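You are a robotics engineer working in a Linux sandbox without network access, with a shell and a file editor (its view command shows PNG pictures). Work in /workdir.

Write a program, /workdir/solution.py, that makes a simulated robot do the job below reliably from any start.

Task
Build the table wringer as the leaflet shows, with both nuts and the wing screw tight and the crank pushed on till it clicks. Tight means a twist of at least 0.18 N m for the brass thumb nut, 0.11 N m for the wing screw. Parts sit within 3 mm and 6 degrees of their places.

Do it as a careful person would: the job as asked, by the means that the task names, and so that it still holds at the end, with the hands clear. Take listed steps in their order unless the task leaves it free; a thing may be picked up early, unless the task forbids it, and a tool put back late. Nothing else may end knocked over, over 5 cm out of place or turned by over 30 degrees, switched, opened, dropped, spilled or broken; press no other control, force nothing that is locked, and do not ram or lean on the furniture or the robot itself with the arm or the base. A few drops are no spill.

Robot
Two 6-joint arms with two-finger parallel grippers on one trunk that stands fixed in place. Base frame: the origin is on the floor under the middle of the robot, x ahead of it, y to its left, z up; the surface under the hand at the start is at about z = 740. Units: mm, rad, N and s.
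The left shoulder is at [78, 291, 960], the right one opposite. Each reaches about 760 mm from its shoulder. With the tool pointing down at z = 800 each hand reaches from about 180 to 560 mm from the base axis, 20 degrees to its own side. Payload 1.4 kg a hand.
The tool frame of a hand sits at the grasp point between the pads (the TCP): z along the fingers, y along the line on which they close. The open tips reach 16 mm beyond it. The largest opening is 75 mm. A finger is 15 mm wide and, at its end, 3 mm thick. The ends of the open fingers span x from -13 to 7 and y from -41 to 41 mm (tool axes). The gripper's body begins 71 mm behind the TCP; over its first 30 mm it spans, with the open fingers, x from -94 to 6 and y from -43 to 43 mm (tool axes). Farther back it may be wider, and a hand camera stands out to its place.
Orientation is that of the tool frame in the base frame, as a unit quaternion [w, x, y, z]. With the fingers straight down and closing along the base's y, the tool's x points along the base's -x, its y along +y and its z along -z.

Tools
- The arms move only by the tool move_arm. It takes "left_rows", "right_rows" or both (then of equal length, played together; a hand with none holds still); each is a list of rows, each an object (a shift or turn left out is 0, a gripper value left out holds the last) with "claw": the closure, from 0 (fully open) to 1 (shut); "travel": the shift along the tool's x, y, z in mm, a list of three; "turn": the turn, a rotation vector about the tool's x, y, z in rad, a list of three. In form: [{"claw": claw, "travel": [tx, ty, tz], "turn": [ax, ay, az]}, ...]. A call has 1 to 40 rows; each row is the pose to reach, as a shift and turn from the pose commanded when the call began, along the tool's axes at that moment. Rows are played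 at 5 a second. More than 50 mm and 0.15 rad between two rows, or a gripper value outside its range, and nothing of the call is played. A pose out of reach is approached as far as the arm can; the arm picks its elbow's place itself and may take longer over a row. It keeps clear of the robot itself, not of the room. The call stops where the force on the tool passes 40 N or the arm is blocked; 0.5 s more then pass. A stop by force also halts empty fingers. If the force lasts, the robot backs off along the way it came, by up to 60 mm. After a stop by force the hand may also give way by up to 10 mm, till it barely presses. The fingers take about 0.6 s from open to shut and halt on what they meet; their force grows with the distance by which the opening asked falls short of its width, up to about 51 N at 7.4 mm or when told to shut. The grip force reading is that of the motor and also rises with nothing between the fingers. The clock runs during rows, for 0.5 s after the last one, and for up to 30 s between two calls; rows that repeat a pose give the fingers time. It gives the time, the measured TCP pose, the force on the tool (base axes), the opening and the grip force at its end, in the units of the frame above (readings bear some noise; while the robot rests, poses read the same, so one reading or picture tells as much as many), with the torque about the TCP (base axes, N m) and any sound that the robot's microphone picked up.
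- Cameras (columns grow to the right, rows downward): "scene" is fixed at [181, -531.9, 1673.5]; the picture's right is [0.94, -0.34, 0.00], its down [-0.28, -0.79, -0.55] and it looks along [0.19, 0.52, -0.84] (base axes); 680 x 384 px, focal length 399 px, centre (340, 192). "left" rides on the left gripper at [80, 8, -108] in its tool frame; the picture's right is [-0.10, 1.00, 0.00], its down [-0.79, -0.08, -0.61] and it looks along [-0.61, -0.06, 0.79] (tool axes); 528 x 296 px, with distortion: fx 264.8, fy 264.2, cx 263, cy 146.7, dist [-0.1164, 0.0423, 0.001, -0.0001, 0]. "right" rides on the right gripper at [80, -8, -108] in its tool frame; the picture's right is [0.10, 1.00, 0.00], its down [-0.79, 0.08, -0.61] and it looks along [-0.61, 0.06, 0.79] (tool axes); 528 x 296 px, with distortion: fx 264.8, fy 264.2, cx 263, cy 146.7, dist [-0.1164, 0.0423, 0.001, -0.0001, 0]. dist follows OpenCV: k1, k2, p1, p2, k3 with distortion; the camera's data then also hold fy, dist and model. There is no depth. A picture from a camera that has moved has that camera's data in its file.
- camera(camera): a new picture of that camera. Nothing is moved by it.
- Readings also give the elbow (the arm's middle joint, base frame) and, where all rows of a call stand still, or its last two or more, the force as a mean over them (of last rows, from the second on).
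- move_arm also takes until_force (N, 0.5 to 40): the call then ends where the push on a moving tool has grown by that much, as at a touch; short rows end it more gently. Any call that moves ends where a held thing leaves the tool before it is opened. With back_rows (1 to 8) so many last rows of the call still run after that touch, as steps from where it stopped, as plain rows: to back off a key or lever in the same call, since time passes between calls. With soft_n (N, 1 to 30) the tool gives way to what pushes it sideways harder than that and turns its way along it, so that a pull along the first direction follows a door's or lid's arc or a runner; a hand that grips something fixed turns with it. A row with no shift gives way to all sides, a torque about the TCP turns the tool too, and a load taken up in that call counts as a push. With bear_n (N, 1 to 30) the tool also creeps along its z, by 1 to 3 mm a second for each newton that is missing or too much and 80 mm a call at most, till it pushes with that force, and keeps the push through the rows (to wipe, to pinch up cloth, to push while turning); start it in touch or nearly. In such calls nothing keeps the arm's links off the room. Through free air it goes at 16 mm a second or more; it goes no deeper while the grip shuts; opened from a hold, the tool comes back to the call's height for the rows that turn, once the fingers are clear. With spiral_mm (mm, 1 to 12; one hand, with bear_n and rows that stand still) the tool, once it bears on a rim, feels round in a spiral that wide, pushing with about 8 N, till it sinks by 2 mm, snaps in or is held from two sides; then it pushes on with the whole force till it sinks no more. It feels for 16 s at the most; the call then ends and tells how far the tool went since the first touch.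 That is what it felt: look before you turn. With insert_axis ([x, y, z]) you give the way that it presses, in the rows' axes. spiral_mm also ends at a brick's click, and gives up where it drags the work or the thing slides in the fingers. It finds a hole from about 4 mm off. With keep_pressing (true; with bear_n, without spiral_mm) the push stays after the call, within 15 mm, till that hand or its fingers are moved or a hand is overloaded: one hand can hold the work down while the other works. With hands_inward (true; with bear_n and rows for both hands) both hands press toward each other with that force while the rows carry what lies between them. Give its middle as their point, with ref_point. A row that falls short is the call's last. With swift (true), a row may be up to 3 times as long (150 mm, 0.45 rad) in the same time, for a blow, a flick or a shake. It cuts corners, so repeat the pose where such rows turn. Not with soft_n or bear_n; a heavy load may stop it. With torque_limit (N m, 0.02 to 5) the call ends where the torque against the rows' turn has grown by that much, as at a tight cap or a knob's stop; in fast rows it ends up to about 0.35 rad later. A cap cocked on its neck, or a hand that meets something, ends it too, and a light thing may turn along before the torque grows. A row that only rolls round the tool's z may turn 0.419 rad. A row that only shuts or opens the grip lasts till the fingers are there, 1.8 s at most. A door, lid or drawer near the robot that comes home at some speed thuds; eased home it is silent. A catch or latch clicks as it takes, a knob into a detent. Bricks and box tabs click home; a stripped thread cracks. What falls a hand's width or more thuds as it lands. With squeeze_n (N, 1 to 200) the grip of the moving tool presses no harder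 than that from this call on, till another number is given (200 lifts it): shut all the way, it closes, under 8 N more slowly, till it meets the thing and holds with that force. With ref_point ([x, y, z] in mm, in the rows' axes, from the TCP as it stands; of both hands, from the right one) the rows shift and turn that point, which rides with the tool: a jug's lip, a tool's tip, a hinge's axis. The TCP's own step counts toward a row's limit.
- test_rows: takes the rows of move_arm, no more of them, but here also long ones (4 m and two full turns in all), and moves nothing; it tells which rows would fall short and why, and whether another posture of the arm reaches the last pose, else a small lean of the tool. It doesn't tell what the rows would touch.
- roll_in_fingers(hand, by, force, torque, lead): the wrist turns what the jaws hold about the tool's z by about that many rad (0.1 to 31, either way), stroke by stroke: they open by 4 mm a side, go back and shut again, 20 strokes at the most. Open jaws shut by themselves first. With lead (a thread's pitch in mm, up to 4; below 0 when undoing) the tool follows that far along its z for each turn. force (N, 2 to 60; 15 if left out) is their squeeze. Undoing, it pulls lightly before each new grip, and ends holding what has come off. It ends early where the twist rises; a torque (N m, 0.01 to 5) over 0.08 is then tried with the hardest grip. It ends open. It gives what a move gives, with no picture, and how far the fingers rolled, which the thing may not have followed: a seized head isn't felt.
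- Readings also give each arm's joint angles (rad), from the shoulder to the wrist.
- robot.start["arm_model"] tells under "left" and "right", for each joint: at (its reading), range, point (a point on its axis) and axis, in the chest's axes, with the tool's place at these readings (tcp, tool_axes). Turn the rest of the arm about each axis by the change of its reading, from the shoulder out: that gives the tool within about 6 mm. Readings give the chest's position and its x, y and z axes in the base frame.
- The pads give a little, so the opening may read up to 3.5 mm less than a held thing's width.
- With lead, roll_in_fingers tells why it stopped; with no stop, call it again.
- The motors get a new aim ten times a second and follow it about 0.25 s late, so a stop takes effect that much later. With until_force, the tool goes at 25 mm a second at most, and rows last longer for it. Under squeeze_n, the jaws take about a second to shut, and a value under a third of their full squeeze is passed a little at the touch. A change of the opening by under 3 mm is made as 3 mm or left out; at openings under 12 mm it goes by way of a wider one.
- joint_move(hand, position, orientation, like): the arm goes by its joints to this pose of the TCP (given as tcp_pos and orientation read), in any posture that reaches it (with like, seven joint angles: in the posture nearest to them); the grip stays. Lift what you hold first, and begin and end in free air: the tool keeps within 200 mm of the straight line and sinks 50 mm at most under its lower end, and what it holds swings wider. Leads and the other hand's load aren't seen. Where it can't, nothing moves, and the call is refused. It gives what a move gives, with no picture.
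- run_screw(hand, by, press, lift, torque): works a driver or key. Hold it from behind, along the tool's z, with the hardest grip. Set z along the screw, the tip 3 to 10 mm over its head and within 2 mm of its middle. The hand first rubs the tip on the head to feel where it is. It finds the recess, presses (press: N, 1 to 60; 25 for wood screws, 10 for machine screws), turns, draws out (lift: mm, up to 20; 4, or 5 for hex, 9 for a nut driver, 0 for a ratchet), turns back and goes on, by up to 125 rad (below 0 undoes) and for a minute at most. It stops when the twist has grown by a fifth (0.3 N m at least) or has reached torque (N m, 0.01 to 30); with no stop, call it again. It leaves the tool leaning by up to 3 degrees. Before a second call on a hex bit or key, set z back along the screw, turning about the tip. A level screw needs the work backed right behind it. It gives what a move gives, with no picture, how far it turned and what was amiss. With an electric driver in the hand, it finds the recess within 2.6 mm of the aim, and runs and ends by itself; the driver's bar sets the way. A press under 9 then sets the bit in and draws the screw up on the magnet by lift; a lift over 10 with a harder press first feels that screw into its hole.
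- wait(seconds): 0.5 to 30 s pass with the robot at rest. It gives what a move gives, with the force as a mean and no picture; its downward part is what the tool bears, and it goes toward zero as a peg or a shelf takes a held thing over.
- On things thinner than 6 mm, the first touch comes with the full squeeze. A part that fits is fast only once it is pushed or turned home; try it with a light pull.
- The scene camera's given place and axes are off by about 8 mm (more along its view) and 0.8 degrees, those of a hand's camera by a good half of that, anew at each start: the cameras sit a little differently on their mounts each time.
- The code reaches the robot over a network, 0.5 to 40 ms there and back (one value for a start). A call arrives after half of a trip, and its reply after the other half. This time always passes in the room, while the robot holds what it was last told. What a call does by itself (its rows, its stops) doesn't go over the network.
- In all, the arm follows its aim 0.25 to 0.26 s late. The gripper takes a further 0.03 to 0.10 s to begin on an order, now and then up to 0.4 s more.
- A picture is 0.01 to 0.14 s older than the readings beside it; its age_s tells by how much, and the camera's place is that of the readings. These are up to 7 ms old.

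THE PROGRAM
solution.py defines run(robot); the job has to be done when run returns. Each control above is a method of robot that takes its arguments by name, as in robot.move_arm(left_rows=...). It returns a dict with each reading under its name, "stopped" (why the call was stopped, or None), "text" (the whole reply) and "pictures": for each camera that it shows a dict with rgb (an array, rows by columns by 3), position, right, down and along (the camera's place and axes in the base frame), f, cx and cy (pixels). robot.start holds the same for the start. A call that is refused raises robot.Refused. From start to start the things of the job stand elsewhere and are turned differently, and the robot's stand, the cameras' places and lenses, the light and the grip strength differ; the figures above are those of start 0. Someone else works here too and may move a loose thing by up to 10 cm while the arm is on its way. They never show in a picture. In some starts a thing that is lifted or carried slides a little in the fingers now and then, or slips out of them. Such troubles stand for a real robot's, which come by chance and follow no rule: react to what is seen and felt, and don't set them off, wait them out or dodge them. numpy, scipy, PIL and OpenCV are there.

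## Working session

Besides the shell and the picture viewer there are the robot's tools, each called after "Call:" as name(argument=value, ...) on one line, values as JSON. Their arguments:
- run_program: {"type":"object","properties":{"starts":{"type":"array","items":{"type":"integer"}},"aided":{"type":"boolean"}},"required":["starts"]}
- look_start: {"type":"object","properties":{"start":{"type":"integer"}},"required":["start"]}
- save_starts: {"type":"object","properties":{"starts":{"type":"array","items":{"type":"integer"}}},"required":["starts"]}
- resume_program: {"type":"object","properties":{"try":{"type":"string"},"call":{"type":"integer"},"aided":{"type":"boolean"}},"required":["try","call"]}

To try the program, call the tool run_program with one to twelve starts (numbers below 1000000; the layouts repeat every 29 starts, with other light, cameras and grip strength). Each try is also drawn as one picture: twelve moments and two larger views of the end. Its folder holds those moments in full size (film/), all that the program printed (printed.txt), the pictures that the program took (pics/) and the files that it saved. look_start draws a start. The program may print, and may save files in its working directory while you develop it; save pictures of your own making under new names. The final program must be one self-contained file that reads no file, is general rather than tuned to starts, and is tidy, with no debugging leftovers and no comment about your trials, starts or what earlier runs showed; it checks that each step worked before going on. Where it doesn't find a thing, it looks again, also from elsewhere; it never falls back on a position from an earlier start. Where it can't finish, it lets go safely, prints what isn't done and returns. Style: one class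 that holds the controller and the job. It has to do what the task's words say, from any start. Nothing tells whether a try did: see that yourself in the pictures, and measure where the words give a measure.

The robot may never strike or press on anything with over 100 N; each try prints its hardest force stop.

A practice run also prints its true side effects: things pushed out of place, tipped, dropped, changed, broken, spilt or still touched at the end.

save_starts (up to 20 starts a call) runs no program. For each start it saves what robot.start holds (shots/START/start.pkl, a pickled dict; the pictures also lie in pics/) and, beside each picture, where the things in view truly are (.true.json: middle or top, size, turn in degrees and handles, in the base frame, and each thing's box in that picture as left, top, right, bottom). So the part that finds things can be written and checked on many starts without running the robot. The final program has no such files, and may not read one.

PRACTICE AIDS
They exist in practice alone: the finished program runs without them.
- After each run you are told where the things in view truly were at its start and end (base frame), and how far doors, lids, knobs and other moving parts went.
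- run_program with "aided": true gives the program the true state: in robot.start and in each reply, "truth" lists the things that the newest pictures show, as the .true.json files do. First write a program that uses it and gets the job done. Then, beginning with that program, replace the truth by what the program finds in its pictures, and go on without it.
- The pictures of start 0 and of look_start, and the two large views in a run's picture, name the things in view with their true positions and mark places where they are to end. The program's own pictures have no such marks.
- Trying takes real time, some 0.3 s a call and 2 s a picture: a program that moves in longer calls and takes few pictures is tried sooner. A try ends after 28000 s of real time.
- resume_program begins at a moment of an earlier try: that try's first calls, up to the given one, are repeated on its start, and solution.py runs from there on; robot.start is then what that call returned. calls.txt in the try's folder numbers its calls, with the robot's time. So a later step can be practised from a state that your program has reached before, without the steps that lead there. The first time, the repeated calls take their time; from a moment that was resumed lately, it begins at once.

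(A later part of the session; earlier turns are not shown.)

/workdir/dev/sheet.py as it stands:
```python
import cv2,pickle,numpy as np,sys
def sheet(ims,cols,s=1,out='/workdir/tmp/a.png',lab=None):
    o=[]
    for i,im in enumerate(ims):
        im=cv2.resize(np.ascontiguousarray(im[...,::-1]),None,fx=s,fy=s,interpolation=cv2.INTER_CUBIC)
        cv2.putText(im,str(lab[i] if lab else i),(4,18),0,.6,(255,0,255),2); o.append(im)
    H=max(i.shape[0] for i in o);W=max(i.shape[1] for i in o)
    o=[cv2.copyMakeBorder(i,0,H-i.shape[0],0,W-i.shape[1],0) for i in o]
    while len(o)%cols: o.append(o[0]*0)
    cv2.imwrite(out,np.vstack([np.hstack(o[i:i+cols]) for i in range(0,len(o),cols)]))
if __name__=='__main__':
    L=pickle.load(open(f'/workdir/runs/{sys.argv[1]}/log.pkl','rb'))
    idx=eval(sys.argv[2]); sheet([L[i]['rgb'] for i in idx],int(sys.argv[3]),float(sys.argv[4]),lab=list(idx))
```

```bash
cd /workdir; cat src/g_filter.py src/h_find.py; cat dev/lg.sh
```

```text
class Wringer:
    """The controller of both arms, and the job."""

    def __init__(self, robot):
        self.robot, self.reply = robot, robot.start
        count = len(ARM_SPREAD)
        self.cov = np.diag(np.tile(ARM_SPREAD ** 2, 2))
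        self.arm_slot = {"left": slice(0, count), "right": slice(count, 2 * count)}
        self.errors = {hand: ARM_USUAL.copy() for hand in HANDS}
        self.seen_at = {hand: np.zeros(6) for hand in HANDS}
        self.order = {hand: self.reading(hand) for hand in HANDS}
        self.opening = dict.fromkeys(HANDS, OPEN)
        self.load, self.mishaps = dict.fromkeys(HANDS), {hand: [] for hand in HANDS}
        self.mount, self.given, self.lens = {}, {}, {}
        self.things, self.frame, self.table, self.clicked = [], None, None, False
        self.bearable = POOR
        self.random = np.random.default_rng(0)

    # -- what is known: the errors of the arms and the places of the things --------------------

    def add_thing(self, kind, pose, spread=(8.0, 0.1)):
        thing = thing_at(kind, pose)
        thing.slot = len(self.cov)
        self.cov = np.pad(self.cov, (0, 3))
        self.things.append(thing)
        self.doubt(thing, *spread)
        return thing

    def doubt(self, thing, mm, rad):
        """Keeps the thing's pose as a guess that is only this good."""
        slot = slice(thing.slot, thing.slot + 3)
        self.cov[slot] = self.cov[:, slot] = 0
        self.cov[slot, slot] = np.diag([mm ** 2, mm ** 2, rad ** 2])

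    def follows(self, things):
        """How the filter's state changes when these things shift and turn with the frame."""
        G = np.zeros((len(self.cov), 3))
        for thing in things:
            x, y = (thing.pose - self.frame.pose)[:2, 3]
            G[thing.slot:thing.slot + 3] = (1, 0, -y), (0, 1, x), (0, 0, 1)
        return G

    def loosen(self, thing, mm, rad):
        """Allows for a thing having moved a little; the frame takes its parts along."""
        if thing is self.frame:
            G = self.follows([t for t in self.things if t.seat or t is thing])
        else:
            G = np.eye(len(self.cov))[:, thing.slot:thing.slot + 3]
        self.cov += G * np.square((mm, mm, rad)) @ G.T

    def attach(self, thing, spot, pose):
        """From now on a part's place is known as well as the frame's, but for its play."""
        thing.seat, thing.pose = spot, pose
        self.doubt(thing, 0, 0)
        A = np.eye(len(self.cov))
        A[:, self.frame.slot:self.frame.slot + 3] += self.follows([thing])
        self.cov = A @ self.cov @ A.T
        self.loosen(thing, 0.8, 0.8 / thing.model.radius)

    def forget_local(self, hand, q):
        """The local part of an arm's error holds only near the posture where it was seen."""
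        keep = np.exp(-norm(q - self.seen_at[hand]) / 0.5)
        self.seen_at[hand] = q
        rows = np.arange(len(self.cov))[self.arm_slot[hand]][LOCAL]
        self.errors[hand][LOCAL] *= keep
        self.cov[rows] *= keep
        self.cov[:, rows] *= keep
        self.cov[rows, rows] += (1 - keep ** 2) * ARM_SPREAD[LOCAL] ** 2

    def shake(self, hand, rad):
        """Allows for the play in an arm's joints having shifted."""
        rows = np.arange(len(self.cov))[self.arm_slot[hand]][LOCAL]
        self.cov[rows, rows] += (rad * np.array([0.4, 0.4, 0.4, 1, 1, 1])) ** 2

    def eye(self, pic):
        return true_tool(pic.hand, pic.q, self.errors[pic.hand]) @ self.mount[pic.hand]

    def expect(self, pic, thing):
        """The thing's pose in the camera's axes, and its derivative by the filter's state."""
        self.forget_local(pic.hand, pic.q)
        nudges = 1e-3 * ARM_SPREAD
        errors = self.errors[pic.hand] + np.r_[[0 * nudges], np.diag(nudges)]
        T = inv(true_tool(pic.hand, pic.q, errors) @ self.mount[pic.hand]) @ thing.pose
        H = np.zeros((6, len(self.cov)))
        H[:, self.arm_slot[pic.hand]] = untwist(inv(T[0]) @ T[1:]).T / nudges
        H[:3, thing.slot:thing.slot + 2] = thing.pose[:2, :3].T
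        H[3:, thing.slot + 2] = thing.pose[2, :3]
        return T[0], H

    def occluders(self, pic, thing):
        back = inv(self.eye(pic))
        others = [(o.model, back @ o.pose) for o in self.things
                  if o is not thing and not o.hand and not o.lost]
        load = self.load[pic.hand]
        if load and load is not thing:
            others.append((load.model, inv(self.mount[pic.hand]) @ load.held))
        return others

    def measure(self, pic, thing, start=None, least=0.55):
        """Fits a resting thing in a picture; a good fit goes into the filter."""
        expected, H = self.expect(pic, thing)
        sight = inv(expected)[:3, 3] - thing.model.middle
        floor = np.diag([0.12 ** 2] * 3 + [(0.08 * DEG) ** 2] * 3) + thing.model.slack
        floor[:3, :3] += np.outer(sight, sight) * 0.003 ** 2
        spread = H @ self.cov @ H.T + floor
        blur = np.sqrt(np.trace(spread[:3, :3]) + np.trace(spread[3:, 3:]) * thing.model.radius ** 2 / 3)
        reach = np.clip(1.5 * blur * pic.focal[0] / norm(sight), 3, 10 if start is None else 6)
        reaches = [r for r in (reach, 0.55 * reach) if r > 2.5] + [2.5]
        fit = fit_edges(pic, thing.model, expected, spread, self.occluders(pic, thing), start, reaches)
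        miss = untwist(inv(expected) @ fit.T)
        fit.surprise = miss @ np.linalg.solve(spread, miss)
        fit.good = fit.share >= least and fit.count >= 12 and fit.surprise < 60
        if fit.good:
            damp = np.linalg.inv(2 * np.eye(6) + fit.info @ floor)
            info, pull = damp @ fit.info, damp @ (fit.info + np.linalg.inv(spread)) @ miss
            gain = self.cov @ H.T @ np.linalg.inv(np.eye(6) + info @ (spread - floor))
            self.cov -= gain @ info @ H @ self.cov
            self.cov = (self.cov + self.cov.T) / 2
            self.correct(gain @ pull)
        return fit

    def correct(self, change):
        for hand in HANDS:
            self.errors[hand] += change[self.arm_slot[hand]]
        for thing in self.things:
            dx, dy, turn = change[thing.slot:thing.slot + 3]
            thing.pose = shift(dx, dy, 0) @ about(thing.pose[:3, 3], spin("z", turn)) @ thing.pose

    # -- finding things by their colours and shapes ---------------------------------------------

    def on_level(self, pic, pixels, z):
        """The points at height z that pixels show."""
        eye = self.eye(pic)
        rays = ray(pic, pixels) @ eye[:3, :3].T
        return eye[:3, 3] + rays * (z - eye[2, 3]) / np.minimum(rays[..., 2:], -1e-3)

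    def free_pixels(self, pic, but=None):
        """The pixels that neither the hand nor a known thing explains."""
        if pic.odds is None:
            coarse = np.stack(np.meshgrid(*(np.arange(4, n, 8) for n in pic.size)), -1)
            points = self.on_level(pic, coarse, TABLE)
            inside = (abs(points[..., 0] - 470) < 230) & (abs(points[..., 1]) < 560)
            ground = cv2.resize(inside.astype("u1"), tuple(pic.size), interpolation=cv2.INTER_NEAREST)
            pic.odds = colour_odds(pic, (ground > 0) & ~pic.hidden)
        taken = np.zeros(pic.hidden.shape, "u1")
        for model, T in self.occluders(pic, but):
            if but is None or (model is not SHAPES["cradle"] and norm(apply(T, model.middle)) < norm(
                    apply(inv(self.eye(pic)) @ but.pose, but.model.middle)) + 30):
                image, origin = paint(pic, model, T)
                taken |= cut_out((image >= 0).astype("u1"), -origin, taken.shape)
        return (~pic.hidden & (cv2.dilate(taken, np.ones((3, 3))) == 0)).astype("f4")

    def slide(self, pic, free, kind, poses, window):
        """The best of some poses, moved along the table to where the thing's colours are."""
        model, eye = SHAPES[kind], self.eye(pic)
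        matches = [match_colours(pic, free, model, inv(eye) @ pose, window) for pose in poses]
        best = int(np.argmax([m.gain for m in matches]))
        match, middle = matches[best], apply(poses[best], model.middle)
        target = self.on_level(pic, project(pic, apply(match.T, model.middle)), middle[2])
        match.pose = shift(target - middle) @ poses[best]
        return match

    def guesses(self, pic, free, kind, lying, tried):
        """Poses at which a thing of this kind may lie, from the patches of its colour."""
        model, folds, eye = SHAPES[kind], FOLDS.get(kind, 2), self.eye(pic)
        middle = apply(lying, model.middle)
        stuff = "hole" if kind == "collar" else model.stuffs[0]
        mask = ((pic.odds[stuff] > 0.3) & (free > 0)).astype("u1")
        if kind != "collar":
            mask = cv2.morphologyEx(mask, cv2.MORPH_CLOSE, np.ones((3, 3)))
        _, _, stats, centres = cv2.connectedComponentsWithStats(mask)
        for area, centre in zip(stats[1:, cv2.CC_STAT_AREA], centres[1:]):
            point = self.on_level(pic, centre, TABLE + 0.6 * middle[2])
            if area < 6 or not (110 < point[0] < 900 and abs(point[1]) < 760):
                continue
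            place = shift(point[0], point[1], TABLE)
            image, _ = paint(pic, model, inv(eye) @ place @ shift(-middle * (1, 1, 0)) @ lying)
            ratio = area / max((model.stuffs[image] == stuff).sum(), 1)
            if not 0.2 < ratio < (8 if kind == "collar" else 3) or any(
                    norm(point[:2] - old) < 0.35 * model.radius for old in tried):
                continue
            step = np.clip(10 / model.radius, 10 * DEG, 20 * DEG)
            yaws = np.arange(0, 2 * np.pi / folds - 0.01, step) if folds else np.zeros(1)
            scale = pic.focal[0] / norm(point - eye[:3, 3])
            match = self.slide(pic, free, kind, place @ spin("z", yaws) @ shift(-middle * (1, 1, 0))
                               @ lying, int(0.6 * model.radius * scale) + 3)
            for turns in ((-0.5, 0, 0.5), (-0.25, 0, 0.25)) if folds else ():
                poses = about(apply(match.pose, model.middle), spin("z", np.multiply(turns, step)))
                match = self.slide(pic, free, kind, poses @ match.pose, 6)
            if match.colour > (0 if kind == "collar" else 0.25) and match.sight > 0.3:
                if match.sight > 0.85:
                    tried.append(point[:2])
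                yield match.pose

    def judge(self, kind, pose, views):
        """How well a thing at this pose agrees with all pictures, and a bettered pose."""
        model, merits, weights, poses = SHAPES[kind], [], [], []
        for pic, free in views:
            back = inv(self.eye(pic))
            middle = apply(back @ pose, model.middle)
            if middle[2] < 50 or (abs(project(pic, middle) - pic.centre) > pic.centre + 60).any():
                continue
            scale = pic.focal[0] / norm(middle)
            match = self.slide(pic, free, kind, [pose], int(8 * scale) + 2)
            if match.sight < (0.7 if model.radius < 40 else 0.3):
                continue
            R = pose[:3, :3]
            spread = model.slack.copy()
            spread[:3, :3] += R.T @ np.diag([9, 9, 0.5]) @ R
            spread[3:, 3:] += R.T @ np.diag([3e-5, 3e-5, 0.01]) @ R
            fit = fit_edges(pic, model, back @ match.pose, spread, self.occluders(pic, None),
                            reaches=(2.5,) if model.radius < 40 else (5, 2.5))
            merits.append(fit.share + 0.3 * min(match.colour + 0.6 * (kind == "collar"), 1.3))
            weights.append((scale * match.sight) ** 3)
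            turn = yaw_of(inv(back) @ fit.T @ inv(pose))
            centre = apply(inv(back) @ fit.T, model.middle)
            poses.append(shift((centre - apply(pose, model.middle)) * (1, 1, 0))
                         @ about(apply(pose, model.middle), spin("z", turn)) @ pose)
        if not merits:
            return 0, pose
        best = np.argmax(np.multiply(merits, weights))
        return (np.dot(merits, weights) + 0.6 * 0.03) / (sum(weights) + 0.03), poses[best]

    def rests(self, kind):
        """The ways in which a thing that is looked for may lie; the rollers come in their cradle."""
        rests = [LYING.get(kind, np.eye(4))]
        if kind in SUPPORTS:
            rests.append(shift(0, 0, SUPPORTS[kind][1]) @ rests[0])
        if any(thing.lost for thing in self.all_of(kind)):
            return rests
        return rests[1:] if "roller" in kind else rests[:1]

    def has_place(self, kind, pose, found):
        """Whether a thing can lie at a pose, for all that is known of the other things."""
        middle = apply(pose, SHAPES[kind].middle)
        support, height = SUPPORTS.get(kind, (None, 0))
        for other, T in found + [(t.kind, t.pose) for t in self.things if not (t.hand or t.lost)]:
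            if other == support:
                over = distance(SHAPES[other], apply(inv(T), [(*middle[:2], TABLE + 4)]))[0] < 2
                if over != (pose[2, 3] - TABLE - LYING.get(kind, np.eye(4))[2, 3] > height / 2):
                    return False
            elif (distance(SHAPES[other], apply(inv(T), [middle]))[0] < 7
                  or (other == kind and norm(middle - apply(T, SHAPES[kind].middle)) < 25)):
                return False
        return True

    def find(self, wanted, pics, thorough):
        """Looks for things ({kind: number}) in pictures; gives (kind, pose) of those it finds."""
        views = [(pic, self.free_pixels(pic)) for pic in pics]
        rated = []
        for kind in wanted:
            tried, judged = [], []
            for pose in [pose for view, lying in product(views, self.rests(kind))
                         for pose in self.guesses(*view, kind, lying, [] if thorough else tried)]:
                if not any(self.same(kind, pose, old, 6, 0.15) for old in judged):
                    judged.append(pose)
                    rated.append((*self.judge(kind, pose, views), kind))
        found = []
        for merit, pose, kind in sorted(rated, key=lambda r: -r[0]):
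            if (merit > (0.85 if SHAPES[kind].radius < 60 else 0.7) and self.has_place(kind, pose, found)
                    and sum(k == kind for k, _ in found) < wanted[kind]):
                found.append((kind, pose))
        return found

    @staticmethod
    def same(kind, A, B, mm, rad):
        folds = FOLDS.get(kind, 2)
        turn = wrap(yaw_of(A @ inv(B)), 2 * np.pi / folds) if folds else 0
        return norm(A[:3, 3] - B[:3, 3]) < mm and abs(turn) < rad

    def locate(self, pic, thing, least=0.55, insist=False):
        """Measures a thing; where its place in the picture is unsure, its colours lead the way."""
        expected, H = self.expect(pic, thing)
        middle = apply(expected, thing.model.middle)
        if middle[2] < 30 or not in_view(pic, apply(expected, thing.model.points[::5])).any():
            return Record(good=False, count=0, share=0)
        sigma = np.sqrt(np.trace(H[:3] @ self.cov @ H[:3].T)) * pic.focal[0] / norm(middle)
        start = None
        if sigma > 3:
            free, start = self.free_pixels(pic, thing), expected
            for window in (int(min(2.5 * sigma, 70)), 6):
                start = match_colours(pic, free, thing.model, start, window).T
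        fit = self.measure(pic, thing, start, least)
        if not fit.good and fit.count and insist:
            x, y, turn = grid(*[np.arange(-9, 9.1, 1.5)] * 2, np.arange(-6, 6.1, 2) / thing.model.radius)
            motions = inv(thing.pose) @ shift(x, y, 0) @ about(thing.pose[:3, 3], spin("z", turn))
            spread = np.diag([1] * 3 + [1e-4] * 3) + thing.model.slack
            start = seek(pic, thing.model, expected, motions @ thing.pose, spread,
                         self.occluders(pic, thing)).T
            self.loosen(thing, 3, 2 / thing.model.radius)
            fit = self.measure(pic, thing, start, least - 0.13)
        return fit

#!/bin/bash
# lg.sh RUN [from-call] [to-call]
grep -v -e "meas .* frame" -e "appr calls" -e "end of stroke" -e "meas .* beam" /workdir/runs/$1/log.txt | awk -v a=${2:-0} -v b=${3:-99999} '($1+0>=a && $1+0<=b) || $1+0==0' | sed -e 's/  */ /g' | cut -c1-${W:-150}
```

```bash
cd /workdir; cat src/j_plan.py; sed -n '/def viewpoint/,$p' src/k_survey.py
```

```text
    # -- choosing grips, and ways to bring a part from one place to another ---------------------

    @staticmethod
    def resting(thing, pose, cost=0.0):
        """A place from which a thing is lifted, or on which it is set down."""
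        poses = pose @ ALIKE.get(thing.kind, HALF_TURNS)
        return Record(pose=pose, poses=poses, ends=poses, cost=cost, costs=np.zeros(len(poses)),
                      way=np.outer((0, 15, 35, 55), (0, 0, 1)), slack=10, allowed=True, finesse=0)

    def source(self, thing):
        """The place where a thing is now, on the table or in the frame."""
        place = self.resting(thing, thing.pose)
        if thing.seat:
            rise = np.linspace(0, thing.seat.free - self.height(thing), 6)
            place.way, place.slack = np.outer(rise, self.frame.pose[:3, :3] @ thing.seat.axis), 6
        elif min(norm((thing.pose[:3, 3] - shoulder(hand))[:2]) for hand in HANDS) > 560:
            place.way = place.way[:3]
        return place

    def seating(self, spot):
        """The place of a part in the frame."""
        pose, axis = self.frame.pose @ spot.pose, self.frame.pose[:3, :3] @ spot.axis
        swings = np.arange(0, 91, 10) * DEG
        turns = {"screw": ANY_TURN, "crank": spin("x", swings)}.get(
            spot.kind, ALIKE.get(spot.kind, HALF_TURNS))
        k, drop = grid(range(len(turns)), spot.drops)
        ends = pose @ turns[k]
        way = np.outer(np.linspace(0, spot.free, int(spot.free / 18) + 2), axis)
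        allowed = abs(GRIPS["screw"].tilts) <= 50 if spot.kind == "screw" else True
        return Record(pose=pose, poses=shift(np.outer(drop, axis)) @ ends, ends=ends, cost=0.0,
                      costs=1.8 * swings[k] if spot.kind == "crank" else drop / 45, way=way, slack=6,
                      allowed=allowed, finesse=5)

    @staticmethod
    def backed(tools, mm):
        """Tool poses drawn back upward, as far as that is square to the fingers' closing."""
        across = tools[..., :3, 1]
        return shift(mm * unit((0, 0, 1) - across * across[..., 2:])) @ tools

    def shunned(self, hand, tools):
        """A cost for tool poses like those at which something has gone wrong before."""
        cost = np.zeros(tools.shape[:-2])
        for tool in self.mishaps[hand]:
            miss = tools - tool
            cost += 3 * np.maximum(1 - norm(miss[..., :3, 3]) / 60 - norm(norm(miss[..., :3, :3])) / 1.2, 0)
        return cost

    def rate(self, thing, place, exact=True):
        """Finds what each grip costs at a place, for each hand, and in which of its poses."""
        grip, kept = GRIPS[thing.kind], (thing.pose, thing.hand)
        thing.pose, thing.hand = place.pose, None
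        drop = norm(place.poses[:, :3, 3] - place.ends[:, :3, 3])[:, None]
        share = np.maximum(1 - drop / np.maximum(norm(place.way), 1e-6), 0)
        tools = (shift(share[..., None] * place.way) @ place.poses[:, None])[:, None] @ grip.poses[:, None]
        costs = []
        for hand in HANDS:
            ends = np.stack([tools[:, :, 0], tools[:, :, -1], self.backed(tools[:, :, 0], 35)])
            q, margin = inverse(hand, self.aim(hand, ends, 1))
            margin, bend = margin.min(0), q[..., 2].min(0) - FOREARM_BEND
            cost = np.where((margin > 0.01) & place.allowed, place.costs[:, None] + grip.costs / 2
                            + 2 * np.maximum(1 - margin / 0.2, 0) ** 2 + POOR * (margin < 0.04)
                            + place.finesse * np.maximum(1 - bend / 0.95, 0) ** 1.5
                            + self.shunned(hand, tools[:, :, 0]), np.inf)
            if exact:
                self.add_clearance(hand, thing, tools, cost, grip.width + place.slack)
            else:
                low = apply(tools[:, :, 0], hand_balls(hand, round(grip.width))[::3, :3])[..., 2].min(-1)
                cost[low < TABLE + 2] = np.inf
            costs.append(cost)
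        thing.pose, thing.hand = kept
        place.rated, place.best, place.exact = np.min(costs, 1), np.argmin(costs, 1), exact
        return place

    def add_clearance(self, hand, thing, tools, cost, opening):
        """Adds a cost for lack of room, wherever that may decide between the poses of a grip."""
        done = np.zeros(cost.shape, bool)
        while True:
            best = cost.argmin(0), np.arange(cost.shape[1])
            todo = ~done[best] & np.isfinite(cost[best])
            if not todo.any():
                return
            pick = best[0][todo], best[1][todo]
            paths = np.concatenate([tools[pick], *(self.backed(tools[pick][:, :1], mm)
                                                   for mm in (15, 35))], 1)
            gap = self.clearance(hand, paths[:, 0], opening, [thing], alone=True)
            gap[self.clearance(hand, paths[:, 0], opening, alone=True) < 1] = -FAR
            clear = gap > -0.5
            if clear.any():
                rest = self.clearance(hand, paths[clear, 1:].reshape(-1, 4, 4), opening, [thing], alone=True)
                gap[clear] = np.minimum(gap[clear], rest.reshape(clear.sum(), -1).min(1))
            cost[pick] += np.where(gap > -0.5, 3 * np.maximum(1 - gap / 7, 0) ** 2 + POOR * (gap < 1.5), np.inf)
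            done[pick] = True

    def pick_cost(self, thing):
        return self.rate(thing, self.source(thing)).rated.min()

    def rough_hold(self, thing):
        """The best of the rough holds on a thing, as a hand and a tool pose; None if there is none."""
        holds, best = TUGS.get(thing.kind), (np.inf, None)
        for hand in HANDS if holds else ():
            tools = thing.pose @ inv(LYING.get(thing.kind, np.eye(4))) @ holds.poses
            margin = self.reach(hand, np.stack([tools, self.backed(tools, 35)])).min(0)
            costs = np.where(margin > 0.01, holds.costs + 4 * np.maximum(1 - margin / 0.15, 0) ** 2, np.inf)
            order = np.argsort(costs)[:np.isfinite(costs).sum()]
            for chunk in np.array_split(order, len(order) // 100 + 1):
                if len(chunk) and costs[chunk[0]] < best[0]:
                    gap = np.min([self.clearance(hand, self.backed(tools[chunk], mm), holds.width, alone=True)
                                  for mm in (0, 15, 35)], 0)
                    cost = costs[chunk] + np.where(gap > 1, 2 * np.maximum(1 - gap / 7, 0) ** 2, np.inf)
                    if cost.min() < best[0]:
                        best = cost.min(), (hand, tools[chunk[cost.argmin()]])
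        return best[1]

    def handy(self, thing):
        """Whether a hand can get hold of a thing in some way."""
        return np.isfinite(self.pick_cost(thing)) or self.rough_hold(thing) is not None

    def tug_way(self, thing, hand, tool, lift):
        """The shift along the table that brings a roughly held thing to the best place."""
        length, heading = grid(np.arange(30, 241, 30), np.arange(24) * 15 * DEG)
        ways = np.c_[length * np.cos(heading), length * np.sin(heading), 0 * length]
        steps = shift(ways[:, None] * np.r_[1:7, 6][:, None] / 6 + np.outer(np.arange(7) < 6, (0, 0, lift)))
        points = apply(thing.pose, skin(thing.kind, 16))
        room = self.gaps(apply(steps, points).reshape(-1, len(points), 3), [thing]).min(1).reshape(-1, 7)
        now = self.gaps(points[None], [thing]).min()
        good = (room.min(1) > min(now - 2, 15)) & (room[:, -1] > 15)
        good &= apply_planes(self.table, apply(steps[:, -1], points)).max(1) < -10
        good &= self.reach(hand, steps @ tool).min(1) > 0.01
        choices, kept = [], thing.pose
        spans = norm(apply(steps[:, -1] @ kept, thing.model.middle)[:, :2] - shoulder(hand)[:2])
        wish = np.maximum(abs(spans - 370) - 90, 0) / 25 + length / 150 - np.minimum(room[:, -1], 45) / 30
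        for k in np.argsort(np.where(good, wish, np.inf))[:min(good.sum(), 25)]:
            if self.clearance(hand, steps[k] @ tool, TUGS[thing.kind].width, [thing], alone=True).min() > 1:
                thing.pose = steps[k, -1] @ kept
                choices.append((min(self.pick_cost(thing), 8) + wish[k], k))
        thing.pose = kept
        if not choices:
            raise Setback(f"there is no room to move the {thing.kind}")
        return ways[min(choices)[1]]

    def free_spots(self, thing, keep_clear=(), room=22, spacing=30):
        """Poses on the table where a thing has room, with the room that it has there."""
        folds = FOLDS.get(thing.kind, 2)
        turns = np.arange(0, 2 * np.pi / folds - 0.01, spacing * DEG) if folds else [0]
        x, y, yaw = grid(np.arange(190, 640, spacing), np.arange(-600, 601, spacing), turns)
        lying = LYING.get(thing.kind, np.eye(4))
        poses = flat(x, y, yaw) @ shift(-apply(lying, thing.model.middle) * (1, 1, 0)) @ lying
        points = apply(lying, skin(thing.kind, 20)) * (1, 1, 0) + (0, 0, 8)
        points = apply(poses @ inv(lying), np.unique(points.round(), axis=0))
        gap = np.minimum(self.gaps(points, [thing]), 10 - apply_planes(self.table, points)).min(1)
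        for frames, zone in keep_clear:
            for frame in frames:
                gap = np.minimum(gap, outside(apply(inv(frame), points), zone).min(1) - 5)
        return poses[gap > room], gap[gap > room]

    def perches(self, thing):
        """Places on top of the screw's holder, where a finger can get under a board's edge."""
        poses = self.all_of("holder")[0].pose @ spin("z", np.arange(4) * 90 * DEG) @ shift(0, 12, 37.5)
        gaps = self.gaps(apply(poses, thing.model.points[::8]), [thing] + self.all_of("holder"))
        return [self.resting(thing, pose, 0.5) for pose in poses[gaps.min(1) > 10]]

    def stopovers(self, thing, room=22, spacing=30):
        """Places on which a thing may be set down to be gripped anew."""
        poses, gap = self.free_spots(thing, (), room, spacing)
        xy = apply(poses, thing.model.middle)[:, :2]
        spans = np.array([norm(xy - shoulder(hand)[:2]) for hand in HANDS])
        places, taken, toll = [], np.zeros(len(poses), bool), 0.5 if self.movable(thing) else POOR / 2
        for wish in (spans.max(0), abs(spans[0] - 330), spans.max(0), abs(spans[1] - 330)) * 3:
            if not taken.all():
                k = np.argmin(np.where(taken, np.inf, wish - 2 * np.minimum(gap, 45)))
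                here = (norm(xy - xy[k]) < 1) & ~taken
                places += [self.resting(thing, pose, toll + max(22 - size, 0) / 4)
                           for pose, size in zip(poses[here], gap[here])]
                taken |= norm(xy - xy[k]) < 50
        return places + (self.perches(thing) if thing.kind == "board" else [])

    def chain(self, thing, places):
        """The cheapest way from the first of some places to the second: its cost and its legs."""
        while True:
            rated = np.array([place.rated.ravel() + place.cost for place in places])
            legs = rated[:, None] + rated + 2
            costs, before = dijkstra(legs.min(-1), indices=0, return_predecessors=True)
            if before[1] < 0:
                return np.inf, []
            chain = [1]
            while chain[0]:
                chain.insert(0, before[chain[0]])
            if all(places[k].exact for k in chain):
                break
            for k in chain:
                if not places[k].exact:
                    self.rate(thing, places[k])
        found = []
        for a, b in zip(chain, chain[1:]):
            side, k = np.unravel_index(legs[a, b].argmin(), places[a].rated.shape)
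            found.append(Record(hand=HANDS[side], grip=GRIPS[thing.kind].poses[k], cost=legs[a, b].min(),
                                start=places[a], first=places[a].best[side, k],
                                end=places[b], last=places[b].best[side, k]))
        return costs[1], found

    def plan(self, thing, goal, direct=False):
        """The legs (hand, grip, from, to) that bring a thing to a place at the least cost."""
        places = [self.rate(thing, self.source(thing)), self.rate(thing, goal)]
        if not np.isfinite(goal.rated).any():
            raise Setback(f"the place of the {thing.kind} is out of reach")
        cost, legs = self.chain(thing, places)
        for enough, room, spacing in () if direct else ((4.6, 22, 30), (2 * POOR, 9, 15)):
            if cost > enough:
                places += [self.rate(thing, place, False) for place in self.stopovers(thing, room, spacing)]
                cost, legs = self.chain(thing, places)
        if not legs:
            raise Setback(f"no grips lead the {thing.kind} to its place")
        return legs

    def viewpoint(self, points, weights, hands=HANDS):
        """The hand and the pose from which some points are seen best."""
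        best, count = (0, None, None), 500
        for hand in hands:
            targets = points[self.random.choice(len(points), count, p=weights / weights.sum())]
            yaw, tilt, lean, away = self.random.uniform((-2, -0.3, -0.4, 190), (2, 0.9, 0.4, 380),
                                                        (count, 4)).T
            heading = np.arctan2(*(targets - shoulder(hand))[:, 1::-1].T)
            turns = (spin("z", heading) @ spin("y", -tilt) @ spin("x", lean) @ spin("z", yaw) @ DOWN)
            line = self.mount[hand][:3, 3] + np.outer(away, (-0.42, 0, 0.91))
            tools = shift(targets) @ turns @ shift(-line)
            tools = tools[self.reach(hand, tools) > 0.12]
            effort = 1 + norm(tools[:, :3, 3] - self.tool(hand)[:3, 3]) / 1500
            merit = self.sight(hand, tools @ self.mount[hand], points, False) @ weights / effort
            order = np.argsort(-merit)[:60]
            if len(order):
                order = order[self.clearance(hand, tools[order], self.opening[hand], alone=True) > 25][:16]
            for k in order:
                merit = self.sight(hand, tools[[k]] @ self.mount[hand], points)[0] @ weights / effort[k]
                best = max(best, (merit, hand, tools[k]), key=lambda b: b[0])
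        return best[1:]

    def look_at(self, points):
        """Takes a picture of some points from a good place."""
        hand, tool = self.viewpoint(points, np.ones(len(points)))
        if hand is None:
            raise Setback("no camera can be brought to where it is needed")
        self.travel(hand, tool, 5)
        return self.look(hand)

    def comb(self, weights, pics, tries):
        """Takes more pictures of the likely cells of the table till no part is missing."""
        def discount(pic):
            weights[:] *= np.exp(-2.5 * self.sight(pic.hand, self.eye(pic)[None], CELLS)[0])

        weights *= self.gaps(CELLS[None])[0] > 8
        for pic in pics:
            discount(pic)
        for _ in range(tries):
            if not any(map(self.missing, GROUPS)):
                return
            hand, tool = self.viewpoint(CELLS, weights)
            if hand:
                with suppress(Setback):
                    self.travel(hand, tool, 5)
                pics = pics[-16:] + [self.look(hand)]
                self.anchor(pics[-1])
                self.collect(pics[-1:])
                discount(pics[-1])

    def anchor(self, pic):
        """Corrects the arm's errors by the frame and its beam; tells whether either shows."""
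        marks = [self.frame] + [thing for thing in self.all_of("beam") if thing.seat]
        fits = [self.locate(pic, thing, 0.6) for thing in marks]
        if not any(fit.good for fit in fits) and sum(fit.count for fit in fits) > 60:
            self.shake(pic.hand, 0.6 * DEG)
            fits = [self.locate(pic, thing, 0.65) for thing in marks]
        return any(fit.good for fit in fits)
```

```bash
cd /workdir; W=210 dev/lg.sh 040_start119 | grep -n -i -e setback -e stopped | head -20; echo; W=230 dev/lg.sh 040_start119 596 632
```

```text
62:162 311s SETBACK the pan has slid in the fingers
90:250 446s > move_arm | the right tool went since the first touch: [1.0, -3.8, -18.4] stopped in row 1 (right hand): it sank and bears again, or is held from two sides; the commanded pose is now the measured one
103:283 509s > move_arm | the left tool went since the first touch: [-1.8, -0.7, -62.3] stopped in row 1 (left hand): it sank and bears again, or is held from two sides; the commanded pose is now the measured one
223:622 956s > move_arm | stops so far: 1, the hardest at 40 N stopped in row 4 (left hand): the force on the tool passed its limit at 40 N (the readings are from after the stop); the commanded pose is now the meas
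224:622 956s SETBACK the left hand was stopped: stopped in row 4 (left hand): the force on the tool passed its limit at 40 N (the readings are from after the stop); the commanded pose is now the measured one
227:625 959s > move_arm | stops so far: 2, the hardest at 49 N stopped in row 4 (left hand): the force on the tool passed its limit at 49 N (the readings are from after the stop); the commanded pose is now the meas
228:625 959s SETBACK the left hand was stopped: stopped in row 4 (left hand): the force on the tool passed its limit at 49 N (the readings are from after the stop); the commanded pose is now the measured one
231:628 962s > move_arm | stops so far: 3, the hardest at 49 N stopped in row 4 (left hand): the force on the tool passed its limit at 48 N (the readings are from after the stop); the commanded pose is now the meas
232:628 962s SETBACK the left hand was stopped: stopped in row 4 (left hand): the force on the tool passed its limit at 48 N (the readings are from after the stop); the commanded pose is now the measured one
235:631 965s > move_arm | stops so far: 4, the hardest at 51 N stopped in row 4 (left hand): the force on the tool passed its limit at 51 N (the readings are from after the stop); the commanded pose is now the meas
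236:631 965s SETBACK the left hand was stopped: stopped in row 4 (left hand): the force on the tool passed its limit at 51 N (the readings are from after the stop); the commanded pose is now the measured one
239:634 968s > move_arm | stops so far: 5, the hardest at 51 N stopped in row 4 (left hand): the force on the tool passed its limit at 48 N (the readings are from after the stop); the commanded pose is now the meas
240:634 968s SETBACK the left hand was stopped: stopped in row 4 (left hand): the force on the tool passed its limit at 48 N (the readings are from after the stop); the commanded pose is now the measured one
266:<run_path>.Setback: the left hand was stopped: stopped in row 4 (left hand): the force on the tool passed its limit at 48 N (the readings are from after the stop); the commanded pose is now the measured one

596 918s meas 596 nut share 0.84 n 91 sur 0 [ 0.2 -0.6 0.2] [-0. -0. -0.]
599 923s shut 26.3 [-4.7, 0.5, 2.3]
601 925s load 601 nut share 0.82 n 63 w 26.3 [-0.9 -0. -0.4] [ 0. 0.6 -0. ]
603 929s load 603 nut share 0.90 n 63 w 26.3 [-0.8 0. -0.3] [ 0.1 0.2 -0.1]
607 933s load 607 nut share 0.84 n 63 w 26.2 [-0.9 0. -0.2] [ 0.1 0.4 -0.1]
612 938s creep to 10.5 True 0.6,0.5,22.7 -0.0,0.0,21.3 0.4,0.2,18.3 -0.4,0.1,17.3 0.6,0.2,14.2 1.3,-0.2,9.3 F [2.4, 4.6, 2.2]
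614 940s creep to 8.0 True 1.3,-0.2,9.3 1.2,0.5,9.1 1.1,0.5,8.6 F [-3.9, -6.1, -1.0]
617 943s GAUGE 617 nut [ 1.3 -0. 9.1] 0.96/92 [ 1. 0.3 -180. ]
621 954s GAUGE 621 nut [ 2.1 -0.6 9. ] 0.76/79 [ -0.3 2.3 180. ]
622 956s > move_arm | stops so far: 1, the hardest at 40 N stopped in row 4 (left hand): the force on the tool passed its limit at 40 N (the readings are from after the stop); the commanded pose is now the measured one
622 956s SETBACK the left hand was stopped: stopped in row 4 (left hand): the force on the tool passed its limit at 40 N (the readings are from after the stop); the commanded pose is now the measured one
622 956s INSTALL nut [100. -16.5 201. ]
624 957s GAUGE 624 nut [-0.5 -2.1 10.7] 0.86/82 [ -0.6 3.9 180. ]
625 959s > move_arm | stops so far: 2, the hardest at 49 N stopped in row 4 (left hand): the force on the tool passed its limit at 49 N (the readings are from after the stop); the commanded pose is now the measured one
625 959s SETBACK the left hand was stopped: stopped in row 4 (left hand): the force on the tool passed its limit at 49 N (the readings are from after the stop); the commanded pose is now the measured one
625 959s INSTALL nut [100. -16.5 201. ]
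627 961s GAUGE 627 nut [-0. -2. 10.4] 0.85/83 [ -0.7 3.7 180. ]
628 962s > move_arm | stops so far: 3, the hardest at 49 N stopped in row 4 (left hand): the force on the tool passed its limit at 48 N (the readings are from after the stop); the commanded pose is now the measured one
628 962s SETBACK the left hand was stopped: stopped in row 4 (left hand): the force on the tool passed its limit at 48 N (the readings are from after the stop); the commanded pose is now the measured one
628 962s INSTALL nut [100. -16.5 201. ]
630 964s GAUGE 630 nut [-0.3 -2.2 10.9] 0.87/83 [ -0.9 4. 180. ]
631 965s > move_arm | stops so far: 4, the hardest at 51 N stopped in row 4 (left hand): the force on the tool passed its limit at 51 N (the readings are from after the stop); the commanded pose is now the measured one
631 965s SETBACK the left hand was stopped: stopped in row 4 (left hand): the force on the tool passed its limit at 51 N (the readings are from after the stop); the commanded pose is now the measured one
631 965s INSTALL nut [100. -16.5 201. ]
Traceback (most recent call last):
 File "solution.py", line 2868, in run
 try: script(s)
 ~~~~~~^^^
 File "solution.py", line 2872, in script
 def script(s): s.job()
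 ~~~~~^^
 File "solution.py", line 2855, in job
 for sp in L[n-getattr(s,'redo',0):upto]: s.persist(s.install,sp)
 ~~~~~~~~~^^^^^^^^^^^^^^
 File "solution.py", line 2706, in persist
 return action(*arguments)
 File "solution.py", line 2848, in install
 try: super().install(sp)
 ~~~~~~~~~~~~~~~^^^^
 File "solution.py", line 2678, in install
 self.tighten(thing, spot)
 ~~~~~~~~~~~~^^^^^^^^^^^^^
 File "solution.py", line 2595, in tighten
 self.approach(hand, tools(middle), 2, 1, 8)
 ~~~~~~~~~~~~~^^^^^^^^^^^^^^^^^^^^^^^^^^^^^^
 File "solution.py", line 2814, in approach
 File "solution.py", line 1968, in approach
 raise self.halted(hand)
<run_path>.Setback: the left hand was stopped: stopped in row 4 (left hand): the force on the tool passed its limit at 48 N (the readings are from after the stop); the commanded pose is now the measured one
```

```bash
cd /workdir; cat dev/hooks.py | cut -c1-200; cat dev/off.py; cat dev/mix.py
```

```text
# development hooks, appended to the concatenated source
import pickle as _pk, time as _t, os as _os, traceback as _tb, glob as _glob
np.set_printoptions(suppress=True,precision=1,linewidth=200)
class _Count:
    def __init__(s,r,n): s._r=r; s.n=n; s.Refused=r.Refused; s.start=r.start; s.truth=None
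    def __getattr__(s,k):
        f=getattr(s._r,k)
        def g(**a):
            s.n+=1; r=f(**a); s.truth=r.get('truth') or s.truth; return r
        return g
class _P(_pk.Pickler):
    def persistent_id(s,o):
        if isinstance(o,Record):
            for k,m in SHAPES.items():
                if o is m: return k
            for i,st in enumerate(STEPS):
                for j,m in enumerate(st):
                    if o is m: return (i,j)
class _U(_pk.Unpickler):
    def persistent_load(s,k): return SHAPES[k] if isinstance(k,str) else STEPS[k[0]][k[1]]
def LOG(*a):
    with open('log.txt','a') as f: print(*a,file=f)
def dd(T): v=untwist(T); return f'{v[:3]} {v[3:]/DEG}'
class Dev(Wringer):
    def __init__(s,robot,ck=None):
        s.npic=0; s.last=None
        if ck:
            s.__dict__.update(_U(open(ck,'rb')).load()); s.robot=_Count(robot,s.n); s.npic=0; s.__dict__.setdefault('clicked',False); s.__dict__.setdefault('bearable',POOR); s.__dict__.setdefault('mis
            for t in s.things: t.__dict__.setdefault('sits',bool(t.seat)); t.__dict__.setdefault('unsure',False)
        else: super().__init__(_Count(robot,0))
        s.t0=_t.process_time()
    def log(s,*a): LOG(f"{s.robot.n} {s.reply['time']:.0f}s",*a)
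    def ck(s,name):
        s.n=s.robot.n; d={k:v for k,v in s.__dict__.items() if k not in('robot','last')}; d['reply']={k:v for k,v in s.reply.items() if k not in('pictures',)}
        _P(open(f'ck{s.n:04d}_{name}.pkl','wb')).dump(d); s.log('CK',name,f'cpu {_t.process_time()-s.t0:.0f} rss {__import__("resource").getrusage(0).ru_maxrss//1024}')
    def call(s,c,**a):
        r=super().call(c,**a); t=r['text'].split('head pan')[0]
        if r['stopped'] or c!='move_arm' or 'reach' in t or 'hear' in t or 'sound' in t.lower(): s.log('  >',c,'|',' '.join(l for l in t.split('\n') if not l.startswith(('left_','right_','chest','time
        return r
    def flush(s):
        pic=s.last
        if pic is None: return
        s.last=None; im=cv2.resize((255*(pic.rgb/255.)**.8).astype('u1'),None,fx=2,fy=2,interpolation=cv2.INTER_CUBIC)
        for f in pic.fits:
            if f.count:
                for u,ok in zip(f.uv,f.edges.found): cv2.circle(im,tuple((((u+.5)*2-.5)*16).astype(int)),12,(0,255,255) if ok else (255,0,255),-1,cv2.LINE_AA,4)
        cv2.putText(im,f'{pic.n} {pic.hand}',(4,20),0,.6,(255,0,255),2); _os.makedirs('ov',exist_ok=True); cv2.imwrite(f'ov/{pic.n:04d}.jpg',im[...,::-1],[1,90])
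        _P(open(f'ov/{pic.n:04d}.pkl','wb')).dump(dict(pic={**{k:v for k,v in vars(pic).items() if k not in('odds','fits','rgb')},'rgb':pic.rgb.astype('u1')},state=pic.state))
    def snap(s): 
        import copy
        return dict(things=[copy.copy(t) for t in s.things],errors=copy.deepcopy(s.errors),cov=s.cov.astype('f4'),mount=s.mount,seen_at=dict(s.seen_at),truth=s.robot.truth)
    def look(s,h):
        s.flush(); p=super().look(h); p.fits=[]; p.n=s.robot.n; p.state=s.snap(); s.last=p; return p
    def note(s,pic,f):
        if f.count: f.uv=project(pic,apply(f.T,f.edges.points)); pic.fits.append(f)
    def measure(s,pic,th,*a,**k):
        T0=inv(s.eye(pic))@th.pose; f=super().measure(pic,th,*a,**k); s.note(pic,f)
        if s.table is not None: s.log(f'  meas {pic.n} {th.kind} share {f.share:.2f} n {f.count:.0f} sur {f.surprise:.0f} {"" if f.good else "BAD"}',dd(inv(T0)@f.T))
        return f
    def check_load(s,h,pic,*a,**k):
        th=s.load[h]; g=th.gripped; f=super().check_load(h,pic,*a,**k); s.note(pic,f); s.log(f'  load {pic.n} {th.kind} share {f.share:.2f} n {f.count:.0f} w {s.width(h)}',dd(th.held@inv(g))); return 
    def plan(s,th,goal,*a,**k):
        t=_t.process_time(); L=super().plan(th,goal,*a,**k); g=GRIPS[th.kind]
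        for l in L:
            k=norm((g.poses-l.grip).reshape(-1,16)).argmin(); s.log(f'PLAN {th.kind} {l.hand} cost {l.cost:.1f} tilt {g.tilts[k]} lean {g.leans[k]} at',apply(l.grip,[0,0,9]),l.start.pose[:3,3],'->',l.
        return L
    def approach(s,h,T,*a,**k):
        n=s.robot.n; r=super().approach(h,T,*a,**k); s.log(f'  appr calls {s.robot.n-n} miss',(s.tool(h)-T)[:3,3],'F',s.reply[h+'_force']); return r
    def route(s,h,g,*a,**k):
        t=_t.process_time(); r=super().route(h,g,*a,**k); t=_t.process_time()-t
        if t>1 or r is None: s.log(f'  route cpu {t:.1f} rows',None if r is None else len(r))
        return r
    def swing(s,e,a,h,g,w):
        want=s.frame.pose@swinging(e,a,1.); s.log('SWING',e,round(a/DEG),h,w,dd(g)); super().swing(e,a,h,g,w); s.log('  frame',s.frame.pose[:2,3],round(yaw_of(s.frame.pose)/DEG),'miss',dd(inv(want)@s.
    def walks(s,*b):
        W=super().walks(*b); s.log('walks',len(W),*[(round(float(w.cost),1),[(int(e),round(a/DEG)) for e,a in w.swings],[t.kind for t in w.in_way],w.pose[:2,3].round(),round(yaw_of(w.pose)/DEG)) for w
    def move(s,h,*a,**k):
        r=super().move(h,*a,**k)
        if getattr(s,'verb',0): s.log('    mv',dd(inv(s.order[h])@s.reading(h)),'dz',round((s.reading(h)-s.order[h])[2,3],1),'F',s.reply[h+'_force'],s.reply[h+'_torque'],s.width(h))
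        return r
    def gauge(s,pic,th,hs):
        global seek
        o=seek; F=[]
        def sk(*a,**k): F.append(o(*a,**k)); return F[-1]
        seek=sk; h=super().gauge(pic,th,hs); seek=o
        f=max(F,key=lambda f:f.share*(f.count>=12)); s.note(pic,f)
        s.log(f'  GAUGE {pic.n} {th.kind}',h,' '.join(f'{f.share:.2f}/{f.count:.0f}' for f in F[:5]),untwist(inv(s.frame.pose@th.seat.pose)@s.eye(pic)@f.T)[3:]/DEG); return h
    def advance(s,leg,*a,**k):
        r=super().advance(leg,*a,**k); s.trace=getattr(s,'trace',[])+[s.offset(leg)]; return r
    def creep(s,leg,ax,mm,*a,**k):
        s.trace=[s.offset(leg)]; r=super().creep(leg,ax,mm,*a,**k); s.log(f'  creep to {mm:.1f}',r,' '.join('%.1f,%.1f,%.1f'%tuple(o) for o in s.trace[:1]+s.trace[1:][-5:]),'F',s.reply[leg.hand+'_forc
    def feel(s,leg,*a,**k): o=s.offset(leg); r=super().feel(leg,*a,**k); s.log('  FEEL',r,o,s.offset(leg),s.reply[leg.hand+'_force']); return r
    def recover(s):
        if any(s.load.values()) or any(t.lost for t in s.things): s.log('RECOVER')
        super().recover()
    def set_fingers(s,h,o,**k):
        if k.get('squeeze_n')==200: s.log('    end of stroke tq',s.reply[h+'_torque'][2],'F',s.reply[h+'_force'],s.width(h))
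        super().set_fingers(h,o,**k)
        if o==0 and not k: s.log('  shut',s.width(h),s.reply[h+'_force'])
    def install(s,sp):
        s.log('INSTALL',sp.kind,sp.pose[:3,3])
        try: super().install(sp)
        except Setback as e: s.log('SETBACK',e); raise
        s.ck(sp.kind.replace(' ','')); s.done=getattr(s,'done',0)+1
    def job(s,upto=99):
        if s.frame is None: s.learn_cameras(); s.survey(); s.ck('survey')
        if not any(t.seat for t in s.things): s.persist(s.place_frame); s.ck('placed')
        L=[sp for st in STEPS for sp in st]; n=sum(bool(t.seat) for t in s.things)
        for sp in L[n-getattr(s,'redo',0):upto]: s.persist(s.install,sp)
        s.log('DONE'); s.withdraw(); print('BUILT')
    def next_walk(s):
        t=_t.process_time()
        try: return super().next_walk()
        finally: s.log(f'next_walk cpu {_t.process_time()-t:.0f}')
    def dump(s):
        for t in s.things: s.log('   ',t.kind,apply(t.pose,t.model.middle),round(yaw_of(t.pose)/DEG),'lost' if t.lost else '')
def run(robot):
    ck=None
    if robot.start['time']>0: ck=min(CK,key=lambda f:abs(_U(open(f,'rb')).load()['reply']['time']-robot.start['time']))
    assert ck or robot.start['time']==0
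    s=Dev(robot,ck)
    try: script(s)
    except Exception: LOG(_tb.format_exc()); print('CRASH',_tb.format_exc().strip().split(chr(10))[-1]); s.ck('crash')
    s.flush()
"""offline helpers"""
import sys,pickle,glob,time,json; sys.path.insert(0,'/workdir/dev')
exec(''.join(open(f).read() for f in sorted(glob.glob('/workdir/src/[a-y]*.py'))))
from sheet import sheet
np.set_printoptions(suppress=True,precision=2,linewidth=200)
def qpose(r,h):
    w,x,y,z=r[h+'_orientation']; T=shift(r[h+'_tcp_pos']); T[:3,:3]=Rotation.from_quat([x,y,z,w]).as_matrix(); return T
def blank():
    return Wringer(Record(start={k:v for h in HANDS for k,v in ((h+'_tcp_pos',PARKED[h][:3,3]),(h+'_orientation',np.roll(Rotation.from_matrix(PARKED[h][:3,:3]).as_quat(),1)),(h+'_width',75))}))
def offline(L,fing=None):
    s=blank()
    P=[]
    for h in HANDS:
        S=[p for p in L if p['cam']==h]
        m=np.array([inv(qpose(p['read'],h))@picture(p).given for p in S]); s.given[h]=m[0]@twist(np.median(untwist(inv(m[0])@m),0))
        s.mount[h],q=fit_mount(h,[(picture(p),p['read'][h+'_width']) for p in S[:8]])
    for p in L:
        if p['cam']=='scene': P.append(None); continue
        h=p['cam']; pic=picture(p); pic.hand=h; pic.q=inverse(h,pic.given@inv(s.given[h]))[0]; pic.hidden=hand_mask(pic,s.mount[h],p['read'][h+'_width']); pic.tag=p['tag']; pic.raw=p; P.append(pic)
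    return s,P
def draw(pic,items,s=3,box=None,gam=.7,mask=False):
    im=(255*(pic.rgb/255.)**gam).astype('u1')
    if mask: im[cv2.morphologyEx(pic.hidden.astype('u1'),cv2.MORPH_GRADIENT,np.ones((2,2)))>0]=(0,255,0)
    im=cv2.resize(im,None,fx=s,fy=s,interpolation=cv2.INTER_CUBIC)
    for i,(M,T) in enumerate(items):
        E=visible_edges(pic,M,T,[o for j,o in enumerate(items) if j!=i])
        for u in E.pixels: cv2.circle(im,tuple((((u+.5)*s-.5)*16).astype(int)),int(5*s),(255,0,255) if i%2==0 else (0,255,255),-1,cv2.LINE_AA,4)
    if box is not None: im=im[int(max(box[1],0)*s):int(box[3]*s),int(max(box[0],0)*s):int(box[2]*s)]
    return im
def crop(pic,M,T,size=330,others=()):
    u=project(pic,apply(T,M.corners)); a=np.clip(u.min(0)-8,0,[510,280]); b=np.clip(u.max(0)+8,a+10,[528,296]); im=draw(pic,[(M,T),*others],4,(*a,*b)); s=size/max(im.shape[:2]); return cv2.resize(im,None,fx=s,fy=s,interpolation=cv2.INTER_AREA)
exec(open('/workdir/dev/hooks.py').read().split('class Dev')[0].replace('precision=1','precision=2'))
def loadck(pat):
    s=Wringer.__new__(Wringer); s.__dict__.update(_U(open(glob.glob('/workdir/runs/'+pat+'*')[0],'rb')).load()); s.__dict__.setdefault('mishaps',{h:[] for h in HANDS}); return s
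def loadpic(run,n):
    d=_U(open(f'/workdir/runs/{run}/ov/{n:04d}.pkl','rb')).load(); p=Record(**d['pic']); p.rgb=p.rgb.astype('f4'); p.odds=None; return p,d['state']
def allpics(run): return [loadpic(run,int(f[-8:-4]))[0] for f in sorted(glob.glob(f'/workdir/runs/{run}/ov/*.pkl'))]
import sys,cv2,numpy as np,glob
# mix.py run item,item  (item: call number, or fNN for a film picture) -> tmp/a.png
ims=[]; a=sys.argv[1:]
for run,ns in zip(a[::2],a[1::2]):
    for n in ns.split(','):
        ims.append(cv2.imread(glob.glob(f'/workdir/runs/{run}/film/{n[1:]}_*')[0] if n[0]=='f' else f'/workdir/runs/{run}/ov/{int(n):04d}.jpg'))
k=len(ims); c=1 if k==1 else 2 if k<=4 else 3; w=min(1056,1500//c); h=w*592//1056
def fit(i):
    s=min(w/i.shape[1],h/i.shape[0]); j=cv2.resize(i,None,fx=s,fy=s,interpolation=cv2.INTER_AREA)[:h,:w]; o=np.zeros((h,w,3),'u1'); o[:j.shape[0],:j.shape[1]]=j; return o
ims=[fit(i) for i in ims]
while len(ims)%c: ims.append(0*ims[0])
cv2.imwrite('/workdir/tmp/a.png',np.vstack([np.hstack(ims[i:i+c]) for i in range(0,len(ims),c)]))
```

```bash
cd /workdir; ls runs/040_start119/film runs/040_start119/ov | tail -30 | tr '\n' ' '; python3 dev/mix.py 040_start119 617,621,624,f11; grep -n -A3 "^622\|^621\|^620" runs/040_start119/calls.txt | cut -c1-400 | head
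```

```text
0567.jpg 0567.pkl 0574.jpg 0574.pkl 0576.jpg 0576.pkl 0580.jpg 0580.pkl 0592.jpg 0592.pkl 0596.jpg 0596.pkl 0601.jpg 0601.pkl 0603.jpg 0603.pkl 0607.jpg 0607.pkl 0617.jpg 0617.pkl 0621.jpg 0621.pkl 0624.jpg 0624.pkl 0627.jpg 0627.pkl 0630.jpg 0630.pkl 0633.jpg 0633.pkl 620:620 954.0 s move_arm
621:621 954.0 s camera
622:622 955.7 s move_arm
623-623 957.4 s move_arm
624-624 957.4 s camera
625-625 959.1 s move_arm
```

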